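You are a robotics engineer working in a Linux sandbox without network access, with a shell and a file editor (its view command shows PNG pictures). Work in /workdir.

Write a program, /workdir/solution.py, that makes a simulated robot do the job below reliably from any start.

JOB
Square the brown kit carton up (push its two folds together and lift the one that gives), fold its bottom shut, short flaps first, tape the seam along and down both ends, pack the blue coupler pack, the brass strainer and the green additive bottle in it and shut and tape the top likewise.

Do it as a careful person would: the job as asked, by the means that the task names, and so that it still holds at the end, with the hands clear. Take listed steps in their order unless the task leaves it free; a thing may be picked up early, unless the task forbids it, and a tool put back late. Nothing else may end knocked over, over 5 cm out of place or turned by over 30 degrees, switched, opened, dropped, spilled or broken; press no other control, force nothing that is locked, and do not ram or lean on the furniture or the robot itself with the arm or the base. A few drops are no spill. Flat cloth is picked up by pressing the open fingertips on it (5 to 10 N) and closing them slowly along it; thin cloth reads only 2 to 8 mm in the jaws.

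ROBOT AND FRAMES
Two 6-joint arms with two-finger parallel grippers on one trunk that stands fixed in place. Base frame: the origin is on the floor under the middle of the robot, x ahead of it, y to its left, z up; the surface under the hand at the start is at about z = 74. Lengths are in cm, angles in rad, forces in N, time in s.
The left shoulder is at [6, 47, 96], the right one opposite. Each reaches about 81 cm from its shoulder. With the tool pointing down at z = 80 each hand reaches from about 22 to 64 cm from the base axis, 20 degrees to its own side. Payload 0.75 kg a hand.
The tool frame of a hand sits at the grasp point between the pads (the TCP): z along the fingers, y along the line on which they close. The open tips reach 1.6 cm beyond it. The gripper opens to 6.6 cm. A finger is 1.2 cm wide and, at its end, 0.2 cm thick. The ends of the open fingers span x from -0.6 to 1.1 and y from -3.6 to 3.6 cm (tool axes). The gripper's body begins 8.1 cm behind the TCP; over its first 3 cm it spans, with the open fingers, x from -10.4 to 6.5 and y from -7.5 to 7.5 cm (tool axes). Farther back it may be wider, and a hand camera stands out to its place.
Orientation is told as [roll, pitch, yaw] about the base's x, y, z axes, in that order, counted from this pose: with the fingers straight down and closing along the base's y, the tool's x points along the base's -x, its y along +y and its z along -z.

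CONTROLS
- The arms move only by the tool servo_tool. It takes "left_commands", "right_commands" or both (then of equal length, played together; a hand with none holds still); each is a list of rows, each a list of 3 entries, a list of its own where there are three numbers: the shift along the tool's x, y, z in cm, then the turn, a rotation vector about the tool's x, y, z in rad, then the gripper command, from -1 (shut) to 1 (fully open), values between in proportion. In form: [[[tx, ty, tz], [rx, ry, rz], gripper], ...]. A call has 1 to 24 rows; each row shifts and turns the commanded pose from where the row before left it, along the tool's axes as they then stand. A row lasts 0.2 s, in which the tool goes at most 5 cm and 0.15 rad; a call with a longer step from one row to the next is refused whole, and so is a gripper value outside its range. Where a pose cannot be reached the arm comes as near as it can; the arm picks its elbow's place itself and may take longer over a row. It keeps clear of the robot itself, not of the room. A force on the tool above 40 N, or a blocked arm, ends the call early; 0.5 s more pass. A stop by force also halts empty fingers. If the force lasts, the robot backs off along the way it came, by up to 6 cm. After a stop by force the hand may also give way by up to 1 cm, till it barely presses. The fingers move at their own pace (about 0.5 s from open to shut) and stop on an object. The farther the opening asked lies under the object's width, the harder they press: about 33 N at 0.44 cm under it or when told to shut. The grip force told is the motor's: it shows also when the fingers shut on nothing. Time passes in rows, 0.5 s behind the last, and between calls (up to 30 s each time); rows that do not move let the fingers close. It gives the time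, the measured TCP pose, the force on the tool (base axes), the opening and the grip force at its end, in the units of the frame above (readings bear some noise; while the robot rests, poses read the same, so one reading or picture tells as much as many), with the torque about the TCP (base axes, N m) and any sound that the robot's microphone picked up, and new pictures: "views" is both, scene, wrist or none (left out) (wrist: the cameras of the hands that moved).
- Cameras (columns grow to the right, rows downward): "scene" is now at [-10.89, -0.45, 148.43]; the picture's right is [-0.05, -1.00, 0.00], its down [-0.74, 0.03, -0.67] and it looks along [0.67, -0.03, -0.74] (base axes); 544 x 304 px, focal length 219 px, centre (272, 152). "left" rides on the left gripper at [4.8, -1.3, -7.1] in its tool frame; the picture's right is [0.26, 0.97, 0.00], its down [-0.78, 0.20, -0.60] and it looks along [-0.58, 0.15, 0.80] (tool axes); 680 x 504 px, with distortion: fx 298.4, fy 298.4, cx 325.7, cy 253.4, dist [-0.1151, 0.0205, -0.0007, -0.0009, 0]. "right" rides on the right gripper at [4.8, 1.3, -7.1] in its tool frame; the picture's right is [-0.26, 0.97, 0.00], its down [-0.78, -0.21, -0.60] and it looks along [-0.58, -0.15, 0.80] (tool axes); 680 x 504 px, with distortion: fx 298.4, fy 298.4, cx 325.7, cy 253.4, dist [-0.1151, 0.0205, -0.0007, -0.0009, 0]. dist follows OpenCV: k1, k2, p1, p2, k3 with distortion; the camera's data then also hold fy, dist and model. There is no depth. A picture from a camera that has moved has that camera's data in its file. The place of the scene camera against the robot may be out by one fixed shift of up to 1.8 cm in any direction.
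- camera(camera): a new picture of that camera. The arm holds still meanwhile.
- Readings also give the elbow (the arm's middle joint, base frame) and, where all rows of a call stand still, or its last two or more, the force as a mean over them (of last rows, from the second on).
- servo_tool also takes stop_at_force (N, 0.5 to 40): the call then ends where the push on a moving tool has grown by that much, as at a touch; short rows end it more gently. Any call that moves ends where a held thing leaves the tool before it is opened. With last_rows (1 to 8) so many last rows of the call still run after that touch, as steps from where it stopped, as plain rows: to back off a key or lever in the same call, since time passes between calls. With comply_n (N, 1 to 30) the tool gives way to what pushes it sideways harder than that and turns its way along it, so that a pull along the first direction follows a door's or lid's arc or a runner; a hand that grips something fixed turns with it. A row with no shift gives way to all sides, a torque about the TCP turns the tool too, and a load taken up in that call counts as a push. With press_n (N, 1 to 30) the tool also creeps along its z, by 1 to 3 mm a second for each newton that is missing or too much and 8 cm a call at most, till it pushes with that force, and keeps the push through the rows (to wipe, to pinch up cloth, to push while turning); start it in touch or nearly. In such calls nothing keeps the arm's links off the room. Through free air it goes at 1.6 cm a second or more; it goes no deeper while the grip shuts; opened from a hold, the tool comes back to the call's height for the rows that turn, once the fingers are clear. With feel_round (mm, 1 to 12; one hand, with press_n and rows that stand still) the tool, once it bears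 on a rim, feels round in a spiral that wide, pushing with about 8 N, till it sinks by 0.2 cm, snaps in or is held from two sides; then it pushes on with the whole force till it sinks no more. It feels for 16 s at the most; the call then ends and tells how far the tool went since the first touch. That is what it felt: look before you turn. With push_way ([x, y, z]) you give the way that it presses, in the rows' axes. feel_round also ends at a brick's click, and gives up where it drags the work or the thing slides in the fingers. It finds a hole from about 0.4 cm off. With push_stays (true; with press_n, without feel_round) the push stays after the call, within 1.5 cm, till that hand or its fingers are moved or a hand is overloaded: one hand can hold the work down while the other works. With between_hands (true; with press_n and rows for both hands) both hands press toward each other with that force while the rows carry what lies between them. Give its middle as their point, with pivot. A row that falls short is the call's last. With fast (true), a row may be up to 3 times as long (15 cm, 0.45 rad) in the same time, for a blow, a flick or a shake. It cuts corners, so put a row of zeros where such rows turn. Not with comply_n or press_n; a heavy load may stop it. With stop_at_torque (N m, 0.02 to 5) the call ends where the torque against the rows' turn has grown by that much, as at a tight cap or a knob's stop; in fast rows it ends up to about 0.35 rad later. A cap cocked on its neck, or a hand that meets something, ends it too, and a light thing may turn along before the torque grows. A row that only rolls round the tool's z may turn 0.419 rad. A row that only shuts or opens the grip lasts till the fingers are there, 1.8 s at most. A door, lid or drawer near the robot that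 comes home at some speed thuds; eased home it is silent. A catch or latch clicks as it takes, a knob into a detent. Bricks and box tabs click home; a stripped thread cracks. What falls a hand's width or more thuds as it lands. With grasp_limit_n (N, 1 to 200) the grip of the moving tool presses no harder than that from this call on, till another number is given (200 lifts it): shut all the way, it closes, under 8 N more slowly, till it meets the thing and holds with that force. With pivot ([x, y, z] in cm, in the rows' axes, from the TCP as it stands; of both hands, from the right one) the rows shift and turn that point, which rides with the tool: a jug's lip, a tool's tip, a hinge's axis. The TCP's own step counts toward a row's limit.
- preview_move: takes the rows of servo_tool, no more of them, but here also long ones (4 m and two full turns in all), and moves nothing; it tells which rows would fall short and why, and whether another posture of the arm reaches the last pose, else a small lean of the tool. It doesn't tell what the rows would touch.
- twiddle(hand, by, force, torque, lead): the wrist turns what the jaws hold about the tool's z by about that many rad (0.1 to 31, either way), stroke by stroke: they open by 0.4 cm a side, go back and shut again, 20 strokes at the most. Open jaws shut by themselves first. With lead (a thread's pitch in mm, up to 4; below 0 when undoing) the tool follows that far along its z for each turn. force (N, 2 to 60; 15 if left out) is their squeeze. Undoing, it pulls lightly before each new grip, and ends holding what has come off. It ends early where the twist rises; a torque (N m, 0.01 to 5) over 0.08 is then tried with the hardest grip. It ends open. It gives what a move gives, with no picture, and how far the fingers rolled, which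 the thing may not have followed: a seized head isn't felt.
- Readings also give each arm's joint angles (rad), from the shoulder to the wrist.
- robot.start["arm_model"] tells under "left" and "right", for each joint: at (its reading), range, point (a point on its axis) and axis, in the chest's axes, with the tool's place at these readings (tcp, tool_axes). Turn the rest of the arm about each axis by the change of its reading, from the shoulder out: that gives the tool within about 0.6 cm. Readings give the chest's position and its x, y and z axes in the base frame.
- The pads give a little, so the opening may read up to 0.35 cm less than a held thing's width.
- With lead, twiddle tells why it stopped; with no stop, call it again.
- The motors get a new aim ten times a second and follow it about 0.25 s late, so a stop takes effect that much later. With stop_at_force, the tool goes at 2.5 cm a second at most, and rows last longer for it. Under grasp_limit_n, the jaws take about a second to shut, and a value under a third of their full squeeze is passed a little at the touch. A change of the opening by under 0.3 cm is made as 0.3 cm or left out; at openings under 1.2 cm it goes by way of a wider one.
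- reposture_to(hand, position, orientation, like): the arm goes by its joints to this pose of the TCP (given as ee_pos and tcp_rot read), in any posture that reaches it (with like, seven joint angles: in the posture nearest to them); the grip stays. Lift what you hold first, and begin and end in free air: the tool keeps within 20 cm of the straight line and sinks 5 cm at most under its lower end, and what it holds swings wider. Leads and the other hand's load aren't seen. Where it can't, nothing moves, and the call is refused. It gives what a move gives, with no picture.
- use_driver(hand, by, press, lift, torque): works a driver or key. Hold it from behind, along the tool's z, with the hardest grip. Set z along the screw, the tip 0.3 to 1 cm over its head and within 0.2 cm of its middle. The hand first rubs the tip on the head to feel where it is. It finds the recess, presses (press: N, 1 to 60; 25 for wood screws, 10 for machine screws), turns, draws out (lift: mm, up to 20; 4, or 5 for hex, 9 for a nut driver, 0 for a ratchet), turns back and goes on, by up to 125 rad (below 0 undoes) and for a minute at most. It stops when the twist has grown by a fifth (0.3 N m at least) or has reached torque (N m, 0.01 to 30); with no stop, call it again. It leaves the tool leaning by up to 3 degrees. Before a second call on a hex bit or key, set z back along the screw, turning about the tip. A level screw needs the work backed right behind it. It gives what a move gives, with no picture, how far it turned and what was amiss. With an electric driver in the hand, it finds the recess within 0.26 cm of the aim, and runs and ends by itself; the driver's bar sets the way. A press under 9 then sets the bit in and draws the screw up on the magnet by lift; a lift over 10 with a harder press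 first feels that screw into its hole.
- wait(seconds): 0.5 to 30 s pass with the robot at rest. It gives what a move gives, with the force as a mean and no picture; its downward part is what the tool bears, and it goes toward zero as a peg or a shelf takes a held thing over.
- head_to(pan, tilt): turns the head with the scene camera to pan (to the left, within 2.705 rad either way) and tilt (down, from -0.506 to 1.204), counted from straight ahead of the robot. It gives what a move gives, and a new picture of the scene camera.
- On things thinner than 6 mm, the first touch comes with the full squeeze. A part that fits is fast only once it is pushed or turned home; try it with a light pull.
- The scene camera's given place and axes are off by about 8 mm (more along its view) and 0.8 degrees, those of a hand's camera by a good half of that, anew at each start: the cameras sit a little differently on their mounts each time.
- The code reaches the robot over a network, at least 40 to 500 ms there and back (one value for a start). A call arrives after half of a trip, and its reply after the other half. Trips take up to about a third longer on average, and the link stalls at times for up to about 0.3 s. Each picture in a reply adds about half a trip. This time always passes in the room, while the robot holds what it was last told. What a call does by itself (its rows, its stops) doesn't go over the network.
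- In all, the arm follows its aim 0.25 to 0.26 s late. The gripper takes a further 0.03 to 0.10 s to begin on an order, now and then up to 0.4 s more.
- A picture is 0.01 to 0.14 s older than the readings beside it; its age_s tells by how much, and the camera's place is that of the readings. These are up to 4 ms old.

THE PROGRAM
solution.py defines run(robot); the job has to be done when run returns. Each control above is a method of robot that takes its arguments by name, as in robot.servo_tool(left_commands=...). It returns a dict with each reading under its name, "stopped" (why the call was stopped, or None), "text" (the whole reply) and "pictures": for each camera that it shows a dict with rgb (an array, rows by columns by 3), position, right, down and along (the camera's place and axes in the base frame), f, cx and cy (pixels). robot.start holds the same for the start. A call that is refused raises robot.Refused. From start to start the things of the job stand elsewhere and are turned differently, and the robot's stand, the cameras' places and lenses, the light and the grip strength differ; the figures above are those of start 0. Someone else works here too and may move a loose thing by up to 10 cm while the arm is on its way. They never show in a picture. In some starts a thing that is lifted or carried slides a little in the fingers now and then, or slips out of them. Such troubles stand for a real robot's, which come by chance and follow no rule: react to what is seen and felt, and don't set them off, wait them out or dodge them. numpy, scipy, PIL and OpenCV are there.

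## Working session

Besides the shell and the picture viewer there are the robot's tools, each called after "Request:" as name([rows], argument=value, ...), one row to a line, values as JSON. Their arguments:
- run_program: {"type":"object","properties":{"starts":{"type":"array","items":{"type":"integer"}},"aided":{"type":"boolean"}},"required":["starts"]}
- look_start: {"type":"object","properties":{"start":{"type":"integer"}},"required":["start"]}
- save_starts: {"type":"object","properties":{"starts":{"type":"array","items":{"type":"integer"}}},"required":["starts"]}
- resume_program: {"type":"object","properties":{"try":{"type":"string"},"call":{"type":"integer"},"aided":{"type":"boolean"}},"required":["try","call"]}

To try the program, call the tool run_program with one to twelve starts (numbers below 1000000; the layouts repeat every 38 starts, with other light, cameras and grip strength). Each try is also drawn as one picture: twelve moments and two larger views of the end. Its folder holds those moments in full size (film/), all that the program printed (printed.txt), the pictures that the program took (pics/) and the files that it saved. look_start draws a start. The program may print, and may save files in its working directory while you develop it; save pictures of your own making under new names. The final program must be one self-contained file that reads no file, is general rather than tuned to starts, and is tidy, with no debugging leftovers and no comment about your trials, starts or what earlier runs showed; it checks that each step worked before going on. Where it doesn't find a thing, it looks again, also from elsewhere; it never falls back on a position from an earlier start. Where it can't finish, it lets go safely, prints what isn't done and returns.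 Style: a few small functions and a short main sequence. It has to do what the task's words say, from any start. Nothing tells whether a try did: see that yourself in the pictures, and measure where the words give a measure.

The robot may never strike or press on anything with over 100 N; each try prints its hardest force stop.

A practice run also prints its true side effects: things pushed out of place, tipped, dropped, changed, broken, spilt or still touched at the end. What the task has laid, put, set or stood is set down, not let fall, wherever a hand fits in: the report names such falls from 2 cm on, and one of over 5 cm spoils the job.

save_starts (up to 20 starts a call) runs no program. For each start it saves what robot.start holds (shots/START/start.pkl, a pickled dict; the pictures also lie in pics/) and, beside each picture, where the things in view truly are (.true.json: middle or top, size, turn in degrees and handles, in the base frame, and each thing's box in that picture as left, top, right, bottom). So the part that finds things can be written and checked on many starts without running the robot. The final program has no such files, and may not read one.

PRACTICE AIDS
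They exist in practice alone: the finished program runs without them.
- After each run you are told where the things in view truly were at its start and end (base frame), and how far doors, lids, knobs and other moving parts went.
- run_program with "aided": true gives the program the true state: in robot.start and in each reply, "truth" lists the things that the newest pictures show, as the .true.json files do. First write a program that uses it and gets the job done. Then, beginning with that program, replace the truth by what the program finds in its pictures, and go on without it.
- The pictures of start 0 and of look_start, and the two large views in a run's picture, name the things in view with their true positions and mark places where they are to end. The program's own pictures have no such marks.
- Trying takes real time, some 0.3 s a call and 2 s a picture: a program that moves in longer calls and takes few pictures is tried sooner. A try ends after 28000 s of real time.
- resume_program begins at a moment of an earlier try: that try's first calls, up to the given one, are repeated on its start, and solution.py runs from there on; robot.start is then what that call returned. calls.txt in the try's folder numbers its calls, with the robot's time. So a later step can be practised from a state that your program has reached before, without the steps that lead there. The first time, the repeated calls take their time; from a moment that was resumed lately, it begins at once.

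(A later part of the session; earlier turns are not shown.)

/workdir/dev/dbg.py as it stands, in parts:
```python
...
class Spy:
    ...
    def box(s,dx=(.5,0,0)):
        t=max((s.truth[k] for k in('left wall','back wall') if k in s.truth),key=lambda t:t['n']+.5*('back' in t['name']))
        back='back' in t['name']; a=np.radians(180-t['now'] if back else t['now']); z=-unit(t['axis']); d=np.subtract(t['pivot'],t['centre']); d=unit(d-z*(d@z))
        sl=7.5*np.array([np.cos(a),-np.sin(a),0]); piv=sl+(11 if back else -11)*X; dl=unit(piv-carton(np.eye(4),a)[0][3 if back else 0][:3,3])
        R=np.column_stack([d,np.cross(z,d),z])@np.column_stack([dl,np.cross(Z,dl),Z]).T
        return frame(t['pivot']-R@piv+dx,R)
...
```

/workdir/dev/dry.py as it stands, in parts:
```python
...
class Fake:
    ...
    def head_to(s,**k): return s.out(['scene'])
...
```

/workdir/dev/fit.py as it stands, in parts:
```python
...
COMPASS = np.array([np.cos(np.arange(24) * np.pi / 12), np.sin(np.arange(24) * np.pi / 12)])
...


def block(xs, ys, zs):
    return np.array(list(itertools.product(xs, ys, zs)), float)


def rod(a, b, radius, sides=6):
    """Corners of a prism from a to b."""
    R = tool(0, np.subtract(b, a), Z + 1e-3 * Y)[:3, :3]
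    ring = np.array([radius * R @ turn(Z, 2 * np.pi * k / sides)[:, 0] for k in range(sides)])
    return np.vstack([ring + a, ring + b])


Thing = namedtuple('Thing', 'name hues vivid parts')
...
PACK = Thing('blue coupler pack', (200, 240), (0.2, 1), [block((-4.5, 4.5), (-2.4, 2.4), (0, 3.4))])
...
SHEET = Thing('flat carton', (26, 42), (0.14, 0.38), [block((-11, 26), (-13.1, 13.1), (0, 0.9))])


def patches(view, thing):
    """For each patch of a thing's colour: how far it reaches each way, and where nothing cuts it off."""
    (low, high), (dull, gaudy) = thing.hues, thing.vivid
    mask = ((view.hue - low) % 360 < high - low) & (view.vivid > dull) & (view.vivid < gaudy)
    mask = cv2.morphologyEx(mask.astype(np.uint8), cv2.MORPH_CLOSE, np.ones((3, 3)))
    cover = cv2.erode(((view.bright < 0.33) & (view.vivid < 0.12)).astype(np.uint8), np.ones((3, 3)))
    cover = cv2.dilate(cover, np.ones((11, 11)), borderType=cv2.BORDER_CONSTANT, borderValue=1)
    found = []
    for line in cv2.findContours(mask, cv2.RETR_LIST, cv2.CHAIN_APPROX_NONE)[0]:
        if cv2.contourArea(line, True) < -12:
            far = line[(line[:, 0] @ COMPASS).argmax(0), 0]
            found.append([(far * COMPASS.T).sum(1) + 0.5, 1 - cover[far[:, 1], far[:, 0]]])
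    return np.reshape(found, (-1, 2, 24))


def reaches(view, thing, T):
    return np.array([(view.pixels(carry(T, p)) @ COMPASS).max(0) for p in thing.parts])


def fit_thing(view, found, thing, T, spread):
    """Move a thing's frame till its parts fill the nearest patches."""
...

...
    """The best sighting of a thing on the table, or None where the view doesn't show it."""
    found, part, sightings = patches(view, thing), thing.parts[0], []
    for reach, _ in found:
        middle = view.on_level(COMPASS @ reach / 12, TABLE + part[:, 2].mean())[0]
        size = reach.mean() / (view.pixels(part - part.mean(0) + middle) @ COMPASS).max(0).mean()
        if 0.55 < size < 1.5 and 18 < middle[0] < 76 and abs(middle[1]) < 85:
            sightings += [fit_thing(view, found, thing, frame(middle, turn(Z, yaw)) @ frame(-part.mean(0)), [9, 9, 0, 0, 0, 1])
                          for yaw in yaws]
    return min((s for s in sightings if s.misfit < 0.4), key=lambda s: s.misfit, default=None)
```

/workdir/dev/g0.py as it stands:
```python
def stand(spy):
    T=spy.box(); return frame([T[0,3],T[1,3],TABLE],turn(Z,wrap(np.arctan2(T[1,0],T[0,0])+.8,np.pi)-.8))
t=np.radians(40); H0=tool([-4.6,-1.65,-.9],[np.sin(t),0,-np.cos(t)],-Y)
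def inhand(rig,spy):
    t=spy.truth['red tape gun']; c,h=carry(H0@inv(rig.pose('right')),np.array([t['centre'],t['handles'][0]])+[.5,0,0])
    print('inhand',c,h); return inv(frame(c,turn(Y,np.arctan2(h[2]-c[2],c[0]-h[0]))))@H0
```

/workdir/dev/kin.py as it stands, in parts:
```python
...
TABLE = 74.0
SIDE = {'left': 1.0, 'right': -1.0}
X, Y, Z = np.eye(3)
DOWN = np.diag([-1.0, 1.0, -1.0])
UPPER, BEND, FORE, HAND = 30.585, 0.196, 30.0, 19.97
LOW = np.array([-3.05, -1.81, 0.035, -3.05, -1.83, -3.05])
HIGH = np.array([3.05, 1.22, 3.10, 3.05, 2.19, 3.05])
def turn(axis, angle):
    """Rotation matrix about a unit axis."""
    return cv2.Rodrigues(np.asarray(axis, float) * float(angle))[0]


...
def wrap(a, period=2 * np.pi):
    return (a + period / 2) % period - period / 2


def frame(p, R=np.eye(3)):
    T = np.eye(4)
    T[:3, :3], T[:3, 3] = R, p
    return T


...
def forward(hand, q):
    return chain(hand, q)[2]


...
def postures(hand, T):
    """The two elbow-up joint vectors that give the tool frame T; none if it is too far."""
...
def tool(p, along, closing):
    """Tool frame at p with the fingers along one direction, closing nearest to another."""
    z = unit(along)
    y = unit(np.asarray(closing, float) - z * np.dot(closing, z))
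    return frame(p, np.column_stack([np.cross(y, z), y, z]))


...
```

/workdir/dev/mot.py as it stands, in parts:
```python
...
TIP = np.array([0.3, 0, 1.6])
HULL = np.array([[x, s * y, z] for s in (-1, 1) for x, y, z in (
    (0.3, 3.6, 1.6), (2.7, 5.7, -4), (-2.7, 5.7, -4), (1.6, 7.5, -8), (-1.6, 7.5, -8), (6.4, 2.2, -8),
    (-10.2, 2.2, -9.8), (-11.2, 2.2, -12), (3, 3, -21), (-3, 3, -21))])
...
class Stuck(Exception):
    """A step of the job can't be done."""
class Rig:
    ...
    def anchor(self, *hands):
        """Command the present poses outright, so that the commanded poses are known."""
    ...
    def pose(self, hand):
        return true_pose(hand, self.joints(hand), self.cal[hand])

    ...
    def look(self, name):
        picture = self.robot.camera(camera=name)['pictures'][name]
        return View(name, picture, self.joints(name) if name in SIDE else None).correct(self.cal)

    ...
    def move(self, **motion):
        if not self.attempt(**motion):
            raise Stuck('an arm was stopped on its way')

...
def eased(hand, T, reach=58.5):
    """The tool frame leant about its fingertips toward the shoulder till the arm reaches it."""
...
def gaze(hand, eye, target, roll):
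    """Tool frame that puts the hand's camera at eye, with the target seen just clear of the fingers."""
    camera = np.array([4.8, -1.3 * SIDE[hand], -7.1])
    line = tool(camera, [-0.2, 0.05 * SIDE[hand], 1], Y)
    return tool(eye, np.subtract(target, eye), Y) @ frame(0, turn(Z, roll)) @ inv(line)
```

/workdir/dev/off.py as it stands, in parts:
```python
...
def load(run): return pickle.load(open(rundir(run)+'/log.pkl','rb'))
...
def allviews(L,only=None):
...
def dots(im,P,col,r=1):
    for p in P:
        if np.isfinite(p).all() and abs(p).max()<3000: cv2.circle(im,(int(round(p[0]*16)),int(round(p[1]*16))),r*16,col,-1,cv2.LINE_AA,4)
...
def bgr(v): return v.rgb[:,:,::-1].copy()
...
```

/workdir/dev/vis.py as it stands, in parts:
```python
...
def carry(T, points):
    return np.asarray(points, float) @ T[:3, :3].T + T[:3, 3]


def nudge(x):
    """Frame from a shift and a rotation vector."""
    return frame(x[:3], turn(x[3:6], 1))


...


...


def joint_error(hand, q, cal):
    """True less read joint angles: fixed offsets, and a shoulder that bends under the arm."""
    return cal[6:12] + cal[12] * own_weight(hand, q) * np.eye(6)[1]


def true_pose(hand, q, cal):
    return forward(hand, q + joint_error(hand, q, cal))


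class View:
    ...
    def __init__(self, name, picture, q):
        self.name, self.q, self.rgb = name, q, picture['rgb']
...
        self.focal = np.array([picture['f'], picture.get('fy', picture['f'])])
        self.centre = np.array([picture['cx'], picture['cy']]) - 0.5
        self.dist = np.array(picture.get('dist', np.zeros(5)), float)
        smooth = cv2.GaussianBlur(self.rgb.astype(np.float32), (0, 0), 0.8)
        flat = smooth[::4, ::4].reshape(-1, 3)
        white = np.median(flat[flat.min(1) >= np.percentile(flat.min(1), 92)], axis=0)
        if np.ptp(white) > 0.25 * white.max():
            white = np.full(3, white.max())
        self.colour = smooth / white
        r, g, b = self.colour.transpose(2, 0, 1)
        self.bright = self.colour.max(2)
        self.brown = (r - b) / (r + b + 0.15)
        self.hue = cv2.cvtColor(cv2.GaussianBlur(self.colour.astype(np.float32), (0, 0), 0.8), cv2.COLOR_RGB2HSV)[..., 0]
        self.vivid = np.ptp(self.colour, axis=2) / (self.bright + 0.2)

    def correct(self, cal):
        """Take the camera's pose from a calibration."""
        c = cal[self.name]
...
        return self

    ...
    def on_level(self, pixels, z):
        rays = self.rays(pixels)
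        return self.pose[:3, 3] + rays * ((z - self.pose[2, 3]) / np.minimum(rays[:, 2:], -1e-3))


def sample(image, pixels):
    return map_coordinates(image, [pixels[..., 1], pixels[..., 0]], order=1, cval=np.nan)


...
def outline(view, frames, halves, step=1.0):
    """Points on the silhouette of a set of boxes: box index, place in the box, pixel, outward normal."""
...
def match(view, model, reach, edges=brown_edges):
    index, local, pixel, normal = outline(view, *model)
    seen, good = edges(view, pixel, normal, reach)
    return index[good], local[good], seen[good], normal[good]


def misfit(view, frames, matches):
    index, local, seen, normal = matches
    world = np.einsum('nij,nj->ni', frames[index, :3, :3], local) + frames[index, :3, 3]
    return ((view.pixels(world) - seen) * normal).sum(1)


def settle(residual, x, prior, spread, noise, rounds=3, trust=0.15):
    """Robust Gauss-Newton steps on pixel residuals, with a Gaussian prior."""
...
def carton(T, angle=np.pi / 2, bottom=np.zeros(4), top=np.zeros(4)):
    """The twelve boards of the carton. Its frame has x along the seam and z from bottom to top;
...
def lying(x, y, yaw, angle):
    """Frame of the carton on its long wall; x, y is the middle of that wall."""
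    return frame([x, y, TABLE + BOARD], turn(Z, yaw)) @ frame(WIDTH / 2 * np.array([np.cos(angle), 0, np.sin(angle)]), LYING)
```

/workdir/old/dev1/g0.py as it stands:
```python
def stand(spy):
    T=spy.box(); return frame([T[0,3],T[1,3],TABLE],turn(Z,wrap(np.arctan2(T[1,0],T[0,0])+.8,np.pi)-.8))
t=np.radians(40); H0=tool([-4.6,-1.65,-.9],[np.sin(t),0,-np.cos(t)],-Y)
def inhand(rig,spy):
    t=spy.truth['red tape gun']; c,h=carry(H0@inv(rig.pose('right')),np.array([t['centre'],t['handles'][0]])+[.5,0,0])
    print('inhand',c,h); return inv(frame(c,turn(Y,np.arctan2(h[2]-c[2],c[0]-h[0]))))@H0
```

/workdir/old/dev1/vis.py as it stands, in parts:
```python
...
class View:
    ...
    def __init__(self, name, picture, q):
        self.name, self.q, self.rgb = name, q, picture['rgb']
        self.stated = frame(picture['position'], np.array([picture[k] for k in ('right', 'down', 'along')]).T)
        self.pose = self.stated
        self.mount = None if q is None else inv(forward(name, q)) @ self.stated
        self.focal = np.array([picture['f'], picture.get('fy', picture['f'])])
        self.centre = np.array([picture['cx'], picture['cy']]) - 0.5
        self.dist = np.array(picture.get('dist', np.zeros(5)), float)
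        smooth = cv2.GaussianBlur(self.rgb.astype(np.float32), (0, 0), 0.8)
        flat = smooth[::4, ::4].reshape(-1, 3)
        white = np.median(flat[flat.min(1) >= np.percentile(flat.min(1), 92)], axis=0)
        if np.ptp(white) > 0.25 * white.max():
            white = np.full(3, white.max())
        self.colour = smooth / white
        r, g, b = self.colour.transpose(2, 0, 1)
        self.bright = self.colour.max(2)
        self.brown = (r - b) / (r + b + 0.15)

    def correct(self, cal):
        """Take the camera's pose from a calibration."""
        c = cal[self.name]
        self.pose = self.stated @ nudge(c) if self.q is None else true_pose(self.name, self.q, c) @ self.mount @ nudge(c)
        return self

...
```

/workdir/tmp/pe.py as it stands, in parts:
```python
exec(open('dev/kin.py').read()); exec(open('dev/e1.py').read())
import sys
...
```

```bash
cd /workdir && python3 - <<'EOF'
s=open('dev/fit.py').read()
a=s.index("STRAINER = "); b=s.index("SHEET = ")
s=s[:a]+'''STRAINER = Thing('brass strainer', (39, 54), (0.15, 1), [np.vstack([rod([-2.6, 0, 1.2], [2.6, 0, 1.2], 1.27),
                                                                     rod([1.0, 2.3, 1.2], [1.3, 2.8, 1.2], 0.87)])])
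BOTTLE = Thing('green additive bottle', (105, 165), (0.07, 1), [np.vstack([block((-2.5, 2.5), (-0.85, 0.85), (0.4, 5.7)),
                                                                            block((-1.8, 1.8), (-1.55, 1.55), (0.4, 5.7))])])
GUN = Thing('tape gun', (-14, 14), (0.25, 1), [rod([3.3, 0.85, 5.3], [3.3, 0.85, 5.35], 3.63, 24),
                                               block((-15.35, -2.7), (-2.67, -0.63), (0.9, 4.1))])
'''+s[b:]
s=s.replace("(far * COMPASS.T).sum(1), 1","(far * COMPASS.T).sum(1) + 0.5, 1")
open('dev/fit.py','w').write(s)
EOF
cat > dev/cal.py <<'EOF'


# ---------------------------------------------------------------- calibration

FLAT = 0.035
FLAT_YAWS = np.radians([-130, -90, -50])
FINGERTIPS = np.array([[0.8, -3.3, 1.6], [0.8, 3.3, 1.6]])
ARM_SPREAD = np.r_[[0.4] * 3, [0.008] * 3, 0.02, 0.015, 0.015, 0.05, 0.03, 0.04, 0.001]
SURVEY = {'left': [((25, 13, 113), 0.7), ((49, 20, 105), 1.8), ((37, 38, 100), -0.7), ((49, 40, 113), -0.7), ((34, 18, 113), -1.4)],
          'right': [((49, -42, 104), -1.9), ((26, -21, 106), -0.5), ((25, -27, 105), 1.2), ((33, -50, 102), 2.1), ((51, -43, 104), 0.9)]}


def fingertips(views):
    """Pixels of the open fingers' corners: the fingers are what stays dark in all of a hand's views."""
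    view = views[0]
    dark = cv2.morphologyEx((np.max([v.bright for v in views], axis=0) < 0.55).astype(np.uint8), cv2.MORPH_OPEN, np.ones((3, 3)))
    pixels, corners = np.argwhere(dark)[:, ::-1], []
    for guess, way in zip(view.pixels(carry(view.tool, FINGERTIPS)), ([0.7, -1], [-0.7, -1])):
        near = np.vstack([pixels[np.linalg.norm(pixels - guess, axis=1) < 55], guess - np.multiply(way, 55)])
        corners.append(near[np.argsort(near @ way)[-3:]].mean(0) + np.multiply(way, 0.9))
    return np.array(corners)


def adjust(views):
    """Fit joint offsets and camera mounts to the fingertips, the loose things and the flat carton's edges."""
    scene, marks = views[-1], []
    for thing, yaws in ((SHEET, FLAT_YAWS), (PACK, ANY_YAW), (STRAINER, ANY_YAW), (GUN, ANY_YAW)):
        seen = [(v, s) for v in views for s in [find_thing(v, thing, yaws)] if s]
        if seen:
            middle = np.median([s.frame[:3, 3] for _, s in seen], axis=0)
            seen = sorted(seen, key=lambda pair: pair[1].misfit + 0.03 * np.linalg.norm(pair[1].frame[:3, 3] - middle))
            marks.append((thing, [(v, s) for v, s in seen if np.linalg.norm((s.frame - seen[0][1].frame)[:3, 3]) < 10]))
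    if not marks or marks[0][0] is not SHEET:
        return None
    hands = [[v for v in views if v.name == h] for h in SIDE]
    corners = [fingertips(own) for own in hands]

    def unpack(x):
        cal = {'scene': x[:6], 'left': x[6:19], 'right': x[19:32]}
        for view in views:
            view.correct(cal)
        return cal, x[32:].reshape(-1, 3)

    def residual(x):
        places = unpack(x)[1]
        parts = [4 * (own[0].pixels(carry(own[0].tool, FINGERTIPS)) - c).ravel() for own, c in zip(hands, corners)]
        parts = [np.repeat(np.concatenate(parts) / 8, 40)]
        for (thing, seen), place in list(zip(marks, places))[bool(matches):]:
            parts += [((reaches(v, thing, on_table(*place)) - s.seen) * s.sure).ravel() * 0.7 for v, s in seen]
        frames = carton(lying(*places[0], FLAT), FLAT)[0]
        return np.concatenate(parts + [misfit(v, frames, m) for v, m in zip(views, matches)])

    x = prior = np.r_[np.zeros(32), np.ravel([place_of(seen[0][1].frame) for _, seen in marks])]
    spread, matches = np.r_[[1.5] * 3, [0.015] * 3, ARM_SPREAD, ARM_SPREAD, [5, 5, 0.3] * len(marks)], []
    for noise in (12, 5, 2):
        x = settle(residual, x, prior, spread, noise, 2, 0.1 * noise)
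    for reach in (10, 6, 4):
        model = carton(lying(*unpack(x)[1][0], FLAT), FLAT)
        matches = [match(v, model, 3 if v is scene else reach) for v in views]
        x = settle(residual, x, prior, spread, reach / 7, 2)
    cal, places = unpack(x)
    frames = carton(lying(*places[0], FLAT), FLAT)[0]
    close = {v: np.count_nonzero(np.abs(misfit(v, frames, m)) < 1.5) for v, m in zip(views, matches)}
    adjust.info = [[close[v] for v in own] for own in hands], [(t.name[:5], len(s)) for t, s in marks], residual(x)[:320:40] * 2, places
    return cal if all(sum(close[v] > 20 for v in own) >= 3 for own in hands) else None


def calibrate(rig):
    """Look at the table from several postures to learn where the hands and cameras truly are."""
    rig.anchor(*SIDE)
    rig.reply = rig.robot.head_to(pan=-0.1, tilt=0.88)
    sheet = find_thing(rig.views()[0], SHEET, FLAT_YAWS)
    for _ in range(4):
        middle, views = np.clip(sheet.frame[:3, 3] if sheet else [42, -15, TABLE], [31, -34, 0], [54, -2, 99]) - 7.5 * Y, []
        for k in range(5):
            rig.move(views='wrist', rest=1, speed=22, **{h: postures(h, gaze(h, SURVEY[h][k][0], middle, SURVEY[h][k][1]))[0] for h in SIDE})
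            views += rig.views()
        views.append(rig.look('scene'))
        before, sheet = sheet, find_thing(views[-1], SHEET, FLAT_YAWS)
        if sheet and (not before or np.abs(sheet.frame - before.frame).max() < 1.5):
            cal = adjust(views)
            if cal:
                rig.cal = cal
                return
    raise Stuck('the flat carton was not found')
EOF
python3 - <<'EOF'
s=open('/workdir/dev/fit.py').read()
s=s.replace("yaws=np.arange(12) * np.pi / 6","yaws=ANY_YAW").replace("\n\n\ndef block","\nANY_YAW = np.arange(12) * np.pi / 6\n\n\ndef block")
open('/workdir/dev/fit.py','w').write(s)
s=open('/workdir/dev/vis.py').read()
s=s.replace("""        self.pose = self.stated @ nudge(c) if self.q is None else true_pose(self.name, self.q, c) @ self.mount @ nudge(c)
""","""        self.tool = np.eye(4) if self.q is None else true_pose(self.name, self.q, c)
        self.pose = self.tool @ self.mount @ nudge(c)
""").replace("""        self.stated = frame(picture['position'], np.array([picture[k] for k in ('right', 'down', 'along')]).T)
        self.pose = self.stated
        self.mount = None if q is None else inv(forward(name, q)) @ self.stated
""","""        self.pose = frame(picture['position'], np.array([picture[k] for k in ('right', 'down', 'along')]).T)
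        self.tool = np.eye(4) if q is None else forward(name, q)
        self.mount = inv(self.tool) @ self.pose
""").replace('''def joint_error(''','''def on_table(x, y, yaw):
    return frame([x, y, TABLE], turn(Z, yaw))


def place_of(T):
    return np.array([T[0, 3], T[1, 3], np.arctan2(T[1, 0], T[0, 0])])


def joint_error(''')
open('/workdir/dev/vis.py','w').write(s)
EOF
echo "kin vis mot fit cal" > dev/BASE
cat > tmp/t.py <<'EOF'
exec(open('/workdir/dev/off.py').read())
zero={'scene':np.zeros(6),'left':np.zeros(13),'right':np.zeros(13)}
for run in ('52.7','52.3','52.30','52.18'):
    L=load(run); A=allviews(L); V=[v.correct(zero) for v in A if 3<v.n<10]; tr={}
    for v in A: tr.update(v.truth)
    t0=time.time(); cal=adjust(V); print(run,'%.1fs'%(time.time()-t0),*adjust.info[:3])
    if not cal: continue
    print(*[(np.array(c)*np.r_[1,1,1,[57.3]*(len(c)-3)]).round(1) for c in cal.values()],sep='\n')
    for v in A:
        if v.n<10: continue
        o=[]; v.correct(cal)
        for th in (PACK,STRAINER,BOTTLE,GUN,SHEET):
            S=find_thing(v,th,FLAT_YAWS if th is SHEET else ANY_YAW); t=tr[{'tape gun':'red tape gun','flat carton':'brown kit carton'}.get(th.name,th.name)]; T=S and S.frame
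            o.append(' '*22 if T is None else '%5.1f%5.1f%5.0f (%.2f)'%(*(T[:2,3]-t['centre'][:2]+(T[:2,1]*1.0 if th is STRAINER else 0)),wrap(np.degrees(np.arctan2(T[1,0],T[0,0]))-t['yaw'],180 if th.name[:2] in('bl','gr') else 360),S.misfit))
        print('%2d %s'%(v.n,v.name[0]),'|'.join(o))
EOF
python3 tmp/t.py
```

```text
52.7 3.7s [[np.int64(128), np.int64(119), np.int64(105), np.int64(120), np.int64(122)], [np.int64(58), np.int64(91), np.int64(74), np.int64(96), np.int64(79)]] [('flat ', 6), ('blue ', 5), ('brass', 7), ('tape ', 7)] [-0.03  0.1  -0.04 -0.24 -0.39  0.12  0.19 -0.04]
[ 0.7 -0.5 -1.5  0.1  0.9  0.1]
[-0.2 -0.1 -0.4  0.2  0.2 -0.5 -0.2 -0.2 -0.1  2.1 -1.   0.9  0. ]
[-0.6  0.5 -0.3 -0.4  0.3  0.4 -0.6  0.1 -0.1  0.6  1.8  2.6  0. ]
10 s   0.3 -0.4    1 (0.17)| -0.1 -0.2   -3 (0.08)| -0.8 -0.4  -54 (0.18)| -0.1  0.0    0 (0.18)| -0.1 -0.4    0 (0.18)
12 r                       |                      |                      | -0.4  0.1   -1 (0.08)| -2.2 -0.3    5 (0.27)
18 l   0.3 -0.4   -1 (0.03)|  0.0 -0.3   -2 (0.09)|                      |                      |                      
19 l                       |  0.1 -0.4   -1 (0.04)|  0.1 -0.5    1 (0.06)|                      |                      
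20 l                       |                      | -0.0 -0.5    7 (0.15)|                      |                      
52.3 3.9s [[np.int64(108), np.int64(85), np.int64(102), np.int64(116), np.int64(120)], [np.int64(90), np.int64(66), np.int64(47), np.int64(77), np.int64(113)]] [('flat ', 5), ('blue ', 8), ('brass', 8), ('tape ', 4)] [ 0.07  0.03 -0.13 -0.09  0.17 -0.13 -0.24  0.02]
[-1.1  0.2  1.6 -0.9 -0.8  0. ]
[-0.   0.1 -0.1 -0.4  0.  -0.  -1.8 -0.1 -0.3  6.  -0.6 -1.6 -0. ]
[-0.1 -0.4 -0.8 -0.  -0.2 -0.1 -1.5 -0.2  0.   2.9 -0.4 -0.1  0. ]
10 s   0.9 -0.6    0 (0.09)|  0.5 -0.6   -3 (0.09)|  0.8 -0.5    5 (0.22)|  0.9 -0.3    0 (0.17)|  0.6 -0.5    0 (0.21)
12 r                       |                      |                      |  0.5  0.0    0 (0.08)|                      
14 l   0.8 -0.8   -1 (0.14)|                      |                      |                      |                      
15 l   0.9 -0.8   -1 (0.04)|  0.6 -0.7   -1 (0.10)|                      |                      |                      
16 l   0.6 -0.6   -0 (0.04)|  0.4 -0.5   -1 (0.04)|  0.4 -0.5   -4 (0.12)|                      |                      
52.30 3.8s [[np.int64(92), np.int64(101), np.int64(121), np.int64(118), np.int64(108)], [np.int64(95), np.int64(87), np.int64(91), np.int64(110), np.int64(117)]] [('flat ', 6), ('blue ', 6), ('brass', 7), ('tape ', 7)] [-0.18  0.15  0.09 -0.01 -0.3  -0.08  0.17  0.07]
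[ 0.5 -0.6 -1.1  0.4  0.3 -0.3]
[-0.6  0.1 -0.3  0.6  0.4 -0.2  1.   0.1 -0.2 -1.6 -0.7  0.9  0. ]
[ 0.1 -0.5 -0.4  0.1  0.1  0.6 -0.9  0.2 -0.2  1.7  1.7  1.3  0. ]
10 s   0.2 -0.4    2 (0.17)|  0.3 -0.2    1 (0.07)|  0.1 -0.4    3 (0.19)| -0.1  0.2    1 (0.16)|  0.0 -0.1   -0 (0.23)
12 r                       |                      |                      | -0.1  0.2   -0 (0.09)|                      
14 l  -0.1 -0.4   -1 (0.13)|                      |                      |                      |                      
15 l  -0.3 -0.4   -0 (0.04)|  0.1 -0.1   -1 (0.02)| -0.0 -0.3    0 (0.14)|                      |                      
16 l  -0.2 -0.5    0 (0.37)|                      | -0.1 -0.3   -1 (0.03)|                      |                      
52.18 3.5s [[np.int64(111), np.int64(81), np.int64(135), np.int64(113), np.int64(124)], [np.int64(69), np.int64(74), np.int64(55), np.int64(71), np.int64(103)]] [('flat ', 10), ('blue ', 6), ('brass', 7), ('tape ', 4)] [ 0.18  0.01 -0.14  0.01 -0.33 -0.07  0.23  0.12]
[-0.2 -0.6  1.   0.6 -1.  -0.3]
[-0.1  0.2  0.1  0.3 -0.   0.1 -0.9 -0.1  0.2  0.1  3.3  0.7  0.1]
[-0.2 -0.  -0.2 -0.  -0.2  0.6  1.3 -0.   0.1 -0.9 -0.6  1.8 -0. ]
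10 s  -0.6  0.5    1 (0.17)| -0.4  0.5   -4 (0.07)| -0.3  0.5   -1 (0.24)|  0.8  0.5    2 (0.16)|                      
12 r                       |                      |                      |  0.7  0.7    1 (0.07)|                      
14 l  -1.0  1.0    0 (0.15)|                      |                      |                      |                      
15 l                       | -0.7  0.5    0 (0.03)| -0.5  0.9    6 (0.09)|                      |                      
16 l                       |                      | -0.7  1.1    1 (0.18)|                      |                      
```

```bash
cd /workdir
cat > dev/box.py <<'EOF'


# ---------------------------------------------------------------- finding the carton

def tube(x):
    """The carton on its long wall: x, y, yaw and the angle of its end walls."""
    return carton(lying(*x), x[3])


def upended(x):
    """The carton standing on its open top flaps: x, y, yaw and the four flaps that are up."""
    return carton(on_table(*x[:3]) @ frame(13.15 * Z), top=x[3:])


def upright(x):
    """The carton standing on its shut bottom: x, y, yaw and the four flaps that are up."""
    return carton(on_table(*x[:3]) @ frame(5.7 * Z), bottom=np.full(4, np.pi / 2), top=x[3:])


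def seek(view, shape, x):
    """Shift and turn the carton to where its outline best parts brown from the rest."""
    brown = np.clip((view.brown - 0.04) / 0.08, 0, 1) * (view.bright > 0.2)
    clear = (1 - brown) * np.where(view.bright > 0.42, 1, 0.5)
    shifts, best = block(*[np.arange(-13, 13.1)] * 2, [0]), (0, x)
    for swing in np.linspace(-0.8, 0.8, 21):
        model = shape(x + swing * np.eye(len(x))[2])
        index, local, _, normal = outline(view, *model, 2.0)
        pixel = view.pixels(scatter(model[0][index], local) + shifts[:, None])
        score = np.nan_to_num(sample(brown, pixel - 3 * normal) * sample(clear, pixel + 3 * normal)).mean(1)
        score -= 0.004 * np.linalg.norm(shifts, axis=1) + 0.1 * abs(swing)
        if score.max() > best[0]:
            best = score.max(), x + np.r_[shifts[score.argmax(), :2], swing, np.zeros(len(x) - 3)]
    return best[1]


def locate(views, shape, x, bend=0.15):
    """The carton's measures, from a guess and some views; the last of them is the scene's."""
    x = prior = seek(views[-1], shape, np.array(x, float))
    spread = np.r_[2, 2, 0.15, bend * np.ones(len(x) - 3)]
    for reach in (3.5, 2.5, 1.5, 0.8, 0.5):
        scales = [v.focal[0] / np.linalg.norm(v.pose[:3, 3] - np.r_[x[:2], TABLE + 8]) for v in views]
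        matches = [match(v, shape(x), max(3, int(reach * s))) for v, s in zip(views, scales)]
        x = settle(lambda x: np.concatenate([misfit(v, shape(x)[0], m) / s for v, m, s in zip(views, matches, scales)]),
                   x, prior, spread, reach / 3, 2, 0.5)
    close = np.abs(misfit(views[-1], shape(x)[0], matches[-1])) < 2
    locate.info = close.sum(), len(close), len(outline(views[-1], *shape(x))[0])
    return x
EOF
python3 - <<'EOF'
s=open('/workdir/dev/vis.py').read()
s=s.replace("""    world = np.einsum('nij,nj->ni', frames[index, :3, :3], local) + frames[index, :3, 3]
    return ((view.pixels(world) - seen) * normal).sum(1)""","""    return ((view.pixels(scatter(frames[index], local)) - seen) * normal).sum(1)""").replace('''def nudge(x):''','''def scatter(frames, points):
    """Each point carried by its own frame."""
    return np.einsum('nij,nj->ni', frames[:, :3, :3], points) + frames[:, :3, 3]


def nudge(x):''')
open('/workdir/dev/vis.py','w').write(s)
EOF
echo "kin vis mot fit cal box" > dev/BASE
cat > tmp/t.py <<'EOF'
exec(open('/workdir/dev/off.py').read())
RESUME=None; exec(open('/workdir/dev/dbg.py').read()); exec(open('/workdir/dev/g0.py').read())
ims=[]; rng=np.random.default_rng(0); Q=np.pi/2
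for run,n,shape,ex in ((25,68,tube,[1.5]),(32,92,upended,[1,0,1.1,0]),(36,101,upended,[Q,0,Q,0]),(45,111,upended,[Q]*4),(50,151,upended,[Q]*4),(50,165,upright,[0]*4),(51,177,upright,[0,-.8,0,-.8]),(32,83,upended,[0]*4)):
    L=load(run); ns=[e['n'] for e in L if 'n' in e and 'scene' in e['r'].get('pictures',{})]; n=min(ns,key=lambda k:abs(k-n))
    V=sorted(allviews(L,[n]),key=lambda v:v.name=='scene'); spy=Spy.__new__(Spy); spy.truth={k:dict(t,n=0) for k,t in V[0].truth.items()}
    if shape is tube: t=spy.truth['brown kit carton']; tr=np.r_[t['centre'][0]+.5,t['centre'][1],np.radians(t['yaw'])]
    else: tr=place_of(stand(spy))
    print(run,n,[v.name for v in V],{k[:9]:t['now'] for k,t in spy.truth.items() if abs(t.get('now',0))>3})
    for vs in ([V[-1:],V] if len(V)>1 else [V]):
      for k in range(2):
        t0=time.time(); x=locate(vs,shape,np.r_[tr+k*rng.uniform(-1,1,3)*[8,8,.5],ex]); print('   ',len(vs),x[:2]-tr[:2],np.degrees(np.r_[x[2]-tr[2],x[3:]]).round(),locate.info,'%.1fs'%(time.time()-t0))
    v=V[-1]; im=cv2.resize(bgr(v),None,fx=3,fy=3,interpolation=cv2.INTER_CUBIC); i,l,p,nn=outline(v,*shape(x)); dots(im,p*3+1,(0,255,255),1); dots(im,match(v,shape(x),3)[2]*3+1,(0,0,255),1); c=(p.mean(0)*3).astype(int); ims.append(im[c[1]-190:c[1]+190,c[0]-190:c[0]+190])
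sheet(ims,4)
EOF
python3 tmp/t.py
```

```text
25 68 ['scene'] {'right wal': 81.0, 'back wall': 99.0, 'left wall': 81.0}
    1 [-0.03 -0.03] [ 1. 82.] (np.int64(130), 130, 138) 0.3s
    1 [-0.04 -0.03] [ 1. 82.] (np.int64(129), 129, 138) 0.3s
32 92 ['right', 'left', 'scene'] {'left bott': 58.3, 'right bot': 67.4, 'left wall': 87.8, 'right wal': 87.8, 'back wall': 92.2}
    1 [0.28 0.15] [ 0. 57. -2. 62.  3.] (np.int64(117), 118, 168) 0.3s
    1 [0.29 0.16] [ 0. 57. -2. 62.  3.] (np.int64(113), 114, 168) 0.3s
    3 [0.4  0.29] [-2. 57. -1. 64.  2.] (np.int64(108), 111, 167) 0.5s
    3 [0.39 0.29] [-2. 57. -3. 64.  2.] (np.int64(107), 110, 167) 0.5s
36 101 ['right', 'left', 'scene'] {'right bot': 94.0, 'left bott': 93.5, 'right wal': 87.5, 'left wall': 87.5, 'back wall': 92.5}
    1 [0.13 0.01] [ 1. 90. -0. 91.  2.] (np.int64(78), 78, 163) 0.4s
    1 [ 0.2  -0.13] [ 2. 90.  0. 91. -0.] (np.int64(96), 96, 164) 0.4s
    3 [ 0.27 -0.05] [ 0. 90.  1. 90.  4.] (np.int64(82), 83, 162) 0.5s
    3 [ 0.28 -0.05] [ 0. 90.  1. 90.  4.] (np.int64(81), 82, 162) 0.5s
45 111 ['scene'] {'left bott': 93.5, 'left wall': 87.5, 'back bott': 90.1, 'front bot': 90.4, 'back wall': 92.5}
    1 [0.25 0.03] [ 1. 90. 90. 90. 90.] (np.int64(54), 54, 172) 0.4s
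    1 [ 0.22 -0.06] [ 2. 90. 94. 90. 90.] (np.int64(51), 51, 163) 0.4s
50 151 ['right', 'left', 'scene'] {'back bott': 90.4, 'back wall': 92.5, 'left bott': 93.4, 'front bot': 90.3, 'left wall': 87.5, 'right wal': 87.5}
    1 [ 0.29 -0.07] [ 2. 90. 88. 90. 86.] (np.int64(143), 143, 161) 0.4s
    1 [ 0.3  -0.07] [ 2. 90. 88. 90. 86.] (np.int64(143), 143, 162) 0.4s
    3 [ 0.19 -0.12] [ 1. 90. 90. 89. 84.] (np.int64(126), 126, 159) 0.5s
    3 [ 0.18 -0.12] [ 1. 90. 89. 89. 84.] (np.int64(126), 126, 159) 0.5s
50 165 ['right', 'left', 'scene'] {'back wall': 92.5, 'front bot': 90.3, 'back bott': 90.3, 'left bott': 90.2, 'right wal': 87.5, 'left wall': 87.5}
    1 [-0.21  0.08] [ 1.  0.  1. -1.  2.] (np.int64(113), 114, 135) 0.3s
    1 [-0.21  0.08] [ 1.  0.  1. -1.  2.] (np.int64(112), 113, 135) 0.3s
    3 [-0.22  0.06] [ 1.  0.  2. -0.  1.] (np.int64(111), 112, 134) 0.5s
    3 [-0.22  0.06] [1. 0. 1. 0. 1.] (np.int64(108), 109, 134) 0.4s
51 177 ['right', 'left', 'scene'] {'back top ': -47.2, 'front top': -49.5, 'back wall': 92.5, 'right wal': 87.5, 'left wall': 87.5, 'back bott': 90.3, 'front bot': 90.3, 'right bot': 90.8, 'left bott': 90.1}
    1 [-0.25  0.05] [  1.   0. -48.  -1. -48.] (np.int64(125), 125, 153) 0.3s
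    1 [-0.26  0.05] [  1.   0. -48.  -1. -48.] (np.int64(124), 124, 153) 0.3s
    3 [-0.03 -0.03] [  1.   3. -48.   0. -46.] (np.int64(110), 112, 153) 0.4s
    3 [-0.01 -0.04] [  1.   3. -48.   0. -46.] (np.int64(105), 109, 153) 0.4s
32 87 ['scene'] {'left wall': 91.2, 'right wal': 91.2, 'back wall': 88.8}
    1 [ 0.22 -0.02] [ 1. -2.  2. -2.  3.] (np.int64(114), 116, 153) 0.3s
    1 [ 0.22 -0.02] [ 1. -2.  2. -0.  3.] (np.int64(113), 115, 155) 0.3s
```

View /workdir/tmp/a.png

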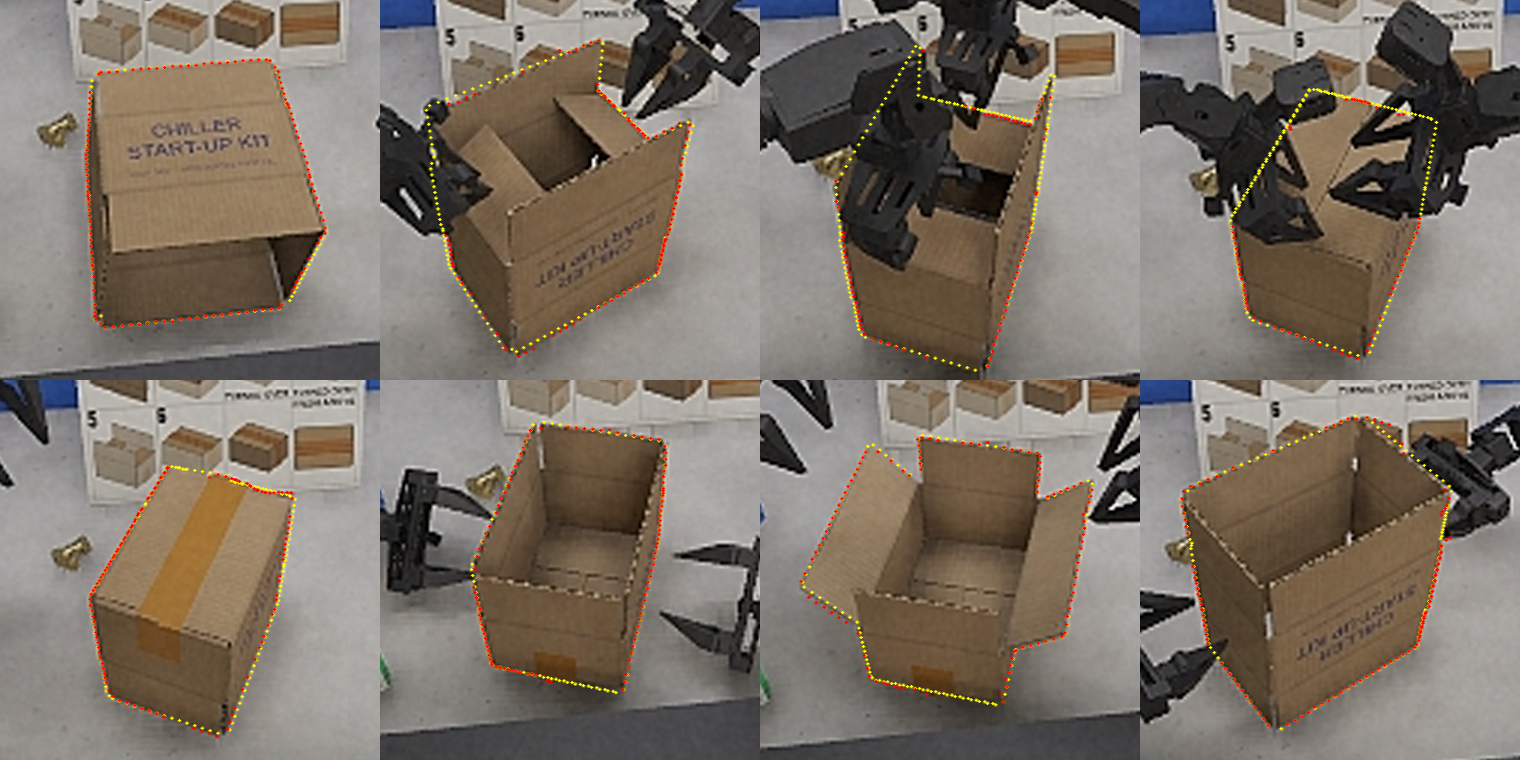

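```bash
cd /workdir && python3 - <<'EOF'
s=open('dev/fit.py').read()
a=s.index("Thing = "); b=s.index("def patches")
s=s[:a]+'''Thing = namedtuple('Thing', 'name hues vivid half parts rests grips', defaults=([np.eye(3)], []))
Sighting = namedtuple('Sighting', 'misfit frame seen sure')
PACK = Thing('blue coupler pack', (200, 240), (0.2, 1), (4.5, 2.4, 1.7), [block((-4.5, 4.5), (-2.4, 2.4), (-1.7, 1.7))],
             [np.eye(3), turn(X, QUARTER), turn(Y, QUARTER)], [(0.3 * Z, Y, 4.8), (0 * Z, Z, 3.4)])
STRAINER = Thing('brass strainer', (39, 54), (0.15, 1), (2.6, 2.35, 1.2),
                 [np.vstack([rod([-2.6, -1, 0], [2.6, -1, 0], 1.27), rod([1.0, 1.3, 0], [1.3, 1.8, 0], 0.87)])],
                 [np.eye(3), turn(X, np.pi)], [(-0.8 * Y, X, 5.2), ([-1.8, -1, 0], Y, 2.7)])
BOTTLE = Thing('green additive bottle', (105, 165), (0.07, 1), (2.5, 1.6, 3.9),
               [np.vstack([block((-2.5, 2.5), (-0.85, 0.85), (-3.5, 1.8)), block((-1.8, 1.8), (-1.55, 1.55), (-3.5, 1.8))])],
               [np.eye(3), turn(X, QUARTER), turn(Y, QUARTER)], [(0 * Z, Y, 3.2), (0 * Z, X, 5.0)])
GUN = Thing('tape gun', (-14, 14), (0.25, 1), (15.35, 6.25, 2.9),
            [rod([3.3, 0.85, 2.4], [3.3, 0.85, 2.45], 3.63, 24), block((-15.35, -2.7), (-2.67, -0.63), (-2.0, 1.2))])
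SHEET = Thing('flat carton', (26, 42), (0.14, 0.38), (18.5, 13.1, 0.45), [block((-11, 26), (-13.1, 13.1), (-0.45, 0.45))])
KIT = (PACK, STRAINER, BOTTLE)


'''+s[b:]
a=s.index("def find_thing")
s=s[:a]+'''def resting(thing, R):
    """A thing's frame, turned by R, over the point that it rests on."""
    return frame(np.abs(R[2]) @ thing.half * Z, R)


def find_thing(view, thing, yaws=ANY_YAW):
    """The best sighting of a thing on the table, or None where the view doesn't show it."""
    found, sightings = patches(view, thing), []
    for (reach, _), (tumbled, R) in itertools.product(found, enumerate(thing.rests)):
        rest = resting(thing, R)
        part = carry(rest, thing.parts[0])
        middle = view.on_level(COMPASS @ reach / 12, TABLE + part[:, 2].mean())[0]
        size = reach.mean() / (view.pixels(part - part.mean(0) + middle) @ COMPASS).max(0).mean()
        if 0.55 < size < 1.5 and 18 < middle[0] < 76 and abs(middle[1]) < 85:
            for yaw in yaws:
                start = frame(middle, turn(Z, yaw)) @ frame(-part.mean(0)) @ rest
                s = fit_thing(view, found, thing, start, np.r_[9 - 9 * np.abs(R[2]), np.abs(R[2])])
                sightings.append(s._replace(misfit=s.misfit + 0.07 * bool(tumbled)))
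    return min((s for s in sightings if s.misfit < 0.4), key=lambda s: s.misfit, default=None)
'''
open('dev/fit.py','w').write(s)
s=open('dev/kin.py').read()
if 'QUARTER' not in s: open('dev/kin.py','w').write(s.replace("X, Y, Z = np.eye(3)\n","X, Y, Z = np.eye(3)\nQUARTER = np.pi / 2\n"))
s=open('dev/box.py').read()
a=s.index("def locate")
s=s[:a]+'''def locate(view, shape, guess, bend=0.15):
    """The carton's measures in a scene view, from a guess at them."""
    x = prior = seek(view, shape, np.array(guess, float))
    spread = np.r_[2, 2, 0.15, np.full(len(x) - 3, bend)]
    for reach in (9, 6, 4, 3, 3):
        matches = match(view, shape(x), reach)
        x = settle(lambda x: misfit(view, shape(x)[0], matches), x, prior, spread, reach / 4, 2, 0.5)
    _, _, pixel, normal = outline(view, *shape(x))
    inside, outside = pixel - 3 * normal, pixel + 3 * normal
    shown = np.count_nonzero((sample(view.bright, outside) > 0.45) & (sample(view.bright, inside) > 0.35))
    close = np.count_nonzero(np.abs(misfit(view, shape(x)[0], matches)) < 1.5)
    print('locate', shape.__name__, x[:2], np.degrees(x[2:]).round(), close, shown)
    if close < max(25, 0.55 * shown):
        raise Stuck('the carton is not seen as it should be')
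    return x
'''
open('dev/box.py','w').write(s)
EOF
cat > dev/pick.py <<'EOF'


# ---------------------------------------------------------------- picking and placing

PLATE = (frame([0, 0, 80]), (19, 60, 5))


def hand_points(opening):
    """Points all over the hand, in its tool frame."""
    taper = [(z, min((1.6 - z) / 5.6, 1)) for z in np.arange(1.6, -8, -0.8)]
    half = np.vstack([block((-0.25 - 2.45 * k, 0.8 + 1.9 * k), [opening / 2 + 0.2 + 2.1 * k], [z]) for z, k in taper] + [
        block((-1.6, 1.6), np.arange(0.5, 7.6), (-8, -9.9)), block(np.arange(2.4, 6.5), [2.2], (-7.2, -9.2)),
        block(np.arange(-11, -2), [2.2], (-9.8, -13.6)), block((-2.5, 2.5), [2.5], np.arange(-21, -10))])
    return np.vstack([half, half * [1, -1, 1]])


def thing_points(thing):
    return block(*[np.linspace(-h, h, 5) for h in thing.half])


def room(points, boxes):
    """The least distance of the points from the boxes."""
    frames, halves = (np.array(v) for v in zip(*boxes))
    return (np.abs((points - frames[:, None, :3, 3]) @ frames[:, :3, :3]) - halves[:, None]).max(2).min()


def grasps(thing, T):
    """Ways to take a thing that lies at T, the plainest first: awkwardness, tool frame and width."""
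    found = []
    for rank, (point, axis, width) in enumerate(thing.grips):
        closing = T[:3, :3] @ axis
        if abs(closing[2]) < 0.1:
            for side, pitch, roll in itertools.product((-1, 1), np.linspace(-0.64, 0.64, 9), np.linspace(-0.3, 0.3, 5)):
                G = tool(carry(T, point), -Z, side * closing) @ frame(0, turn(X, roll) @ turn(Y, pitch)) @ frame(0.75 * Z - TIP)
                lowest = carry(G, hand_points(6.6))[:, 2].min()
                found.append((0.3 * rank + 9 * abs(roll) + pitch ** 2, frame(max(TABLE + 0.35 - lowest, 0) * Z) @ G, width))
    return sorted(found, key=lambda g: g[0])


def tightness(way, points, boxes):
    """How closely the left hand passes the boxes along a way, and its last joint's angle at the start."""
    joints = np.array([(postures('left', T) or [HIGH])[0] for T in way])
    if (joints < LOW + [0.1, 0.1, 0.55, 0.2, 0.1, 0.2]).any() or (joints > HIGH - [0.1, 0.05, 0.1, 0.2, 0.1, 0.2]).any():
        return np.inf, 0
    least = room(np.vstack([carry(T, points) for T in way]), boxes)
    return (np.inf if least < 0.5 else 2 / min(least, 2)), joints[0, 5]


def plan_transfer(thing, T, spots, boxes):
    """The best grasp of a thing at T together with a place for it on one of the spots, or None."""
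    places = [(worse, frame(spot) @ resting(thing, turn(Z, yaw) @ T[:3, :3])) for worse, spot, yaw in spots]
    places = [(worse + 2 / min(free, 2), P) for worse, P in places for free in [room(carry(P, thing_points(thing)), boxes)] if free > 0.9]
    best = np.inf, None
    for awkward, G, width in grasps(thing, T):
        if awkward + 3 > best[0]:
            break
        tight, wrist = tightness([G, G @ frame(-9 * Z)], hand_points(6.6), boxes)
        tight += 0.3 * max(carry(G, HULL)[:, 0].max() - max(58, T[0, 3] + 3), 0)
        for worse, P in places:
            if awkward + tight + worse + 1 < best[0]:
                down = P @ inv(T) @ G
                way = [down] + [eased('left', frame(h * Z) @ down) for h in (6, 12)]
                there, turned = tightness(way, hand_points(min(width + 1.4, 6.6)), boxes)
                cost = awkward + tight + worse + there + 0.1 * abs(turned - wrist)
                if cost < best[0] and abs(turned - wrist) < 2.4:
                    best = cost, (G, down, width)
    plan_transfer.cost = best[0]
    return best[1]
EOF
echo "kin vis mot fit cal box pick" > dev/BASE
cat > tmp/t.py <<'EOF'
exec(open('/workdir/dev/off.py').read())
for fl in (0,-.8):
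 for c in ([37,-1,-.37],[37,-1,-.7]):
  x=np.r_[c,0,fl,0,fl]; U=on_table(*c); F,H=upright(x); boxes=[PLATE]+[(f,h) for i,(f,h) in enumerate(zip(F,H)) if i%3!=1]
  print(fl,c)
  for th in KIT:
    t0=time.time(); o=[]
    for cy in (-3,0,3):
      for cx in (-6.8,-4,0,4,6.8):
        best=(np.inf,0,0)
        for yaw in np.arange(8 if th is STRAINER else 4)*np.pi/4:
            P=U@frame([cx,cy,.72])@resting(th,turn(Z,yaw))
            if room(carry(P,thing_points(th)),boxes)<.9: continue
            for aw,G,w in grasps(th,P):
                if aw>1: break
                t,q=tightness([G]+[eased('left',frame(h*Z)@G) for h in(6,12)],hand_points(min(w+1.4,6.6)),boxes)
                if t<best[0]: best=(t,yaw,G)
        o.append('%.1f/%d'%(2/best[0],round(best[1]*4/np.pi)))
      o.append('|')
    print('  ',th.name[:5],*o)
EOF
python3 tmp/t.py
```

```text
0 [37, -1, -0.37]
   blue  0.0/0 0.0/0 0.0/0 0.0/0 0.0/0 | 0.0/0 0.0/0 0.0/0 0.0/0 0.0/0 | 0.0/0 0.0/0 0.0/0 0.0/0 0.0/0 |
   brass 0.0/0 0.0/0 0.0/0 0.0/0 0.0/0 | 0.0/0 0.0/0 0.0/0 0.0/0 0.0/0 | 0.0/0 0.0/0 0.0/0 0.0/0 0.0/0 |
   green 0.0/0 0.0/0 0.0/0 0.0/0 0.0/0 | 0.0/0 0.0/0 0.0/0 0.0/0 0.0/0 | 0.0/0 0.0/0 0.0/0 0.0/0 0.0/0 |
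0 [37, -1, -0.7]
   blue  0.0/0 0.0/0 0.0/0 0.0/0 0.0/0 | 0.0/0 0.0/0 0.0/0 0.0/0 0.0/0 | 0.0/0 0.0/0 0.0/0 0.0/0 0.0/0 |
   brass 0.0/0 0.0/0 0.0/0 0.0/0 0.0/0 | 0.0/0 0.0/0 0.0/0 0.0/0 0.0/0 | 0.0/0 0.0/0 0.0/0 0.0/0 0.0/0 |
   green 0.0/0 0.0/0 0.0/0 0.0/0 0.0/0 | 0.0/0 0.0/0 0.0/0 0.0/0 0.0/0 | 0.0/0 0.0/0 0.0/0 0.0/0 0.0/0 |
-0.8 [37, -1, -0.37]
   blue  0.0/0 0.0/0 0.0/0 0.0/0 0.0/0 | 0.0/0 0.0/0 0.0/0 0.0/0 0.0/0 | 0.0/0 0.0/0 0.0/0 0.0/0 0.0/0 |
   brass 0.0/0 0.0/0 1.8/2 0.0/0 0.0/0 | 0.0/0 0.9/3 0.9/1 0.0/0 0.0/0 | 0.0/0 0.0/0 0.8/1 0.0/0 0.0/0 |
   green 0.7/1 0.9/1 1.5/0 0.9/3 0.7/3 | 0.8/2 1.2/0 1.4/1 1.2/0 0.8/0 | 0.0/0 0.0/0 1.5/0 0.9/1 0.0/0 |
-0.8 [37, -1, -0.7]
   blue  0.0/0 0.0/0 0.0/0 0.0/0 0.0/0 | 0.0/0 0.0/0 0.0/0 0.0/0 0.0/0 | 0.0/0 0.0/0 0.0/0 0.0/0 0.0/0 |
   brass 0.0/0 0.0/0 1.8/2 0.0/0 0.0/0 | 0.0/0 0.9/3 0.9/5 0.0/0 0.0/0 | 0.0/0 0.0/0 1.8/6 0.0/0 0.0/0 |
   green 0.7/1 0.9/1 1.5/0 0.9/3 0.7/3 | 0.8/0 1.2/0 1.4/1 1.2/0 0.8/0 | 0.0/0 0.0/0 1.5/0 0.9/1 0.7/1 |
```

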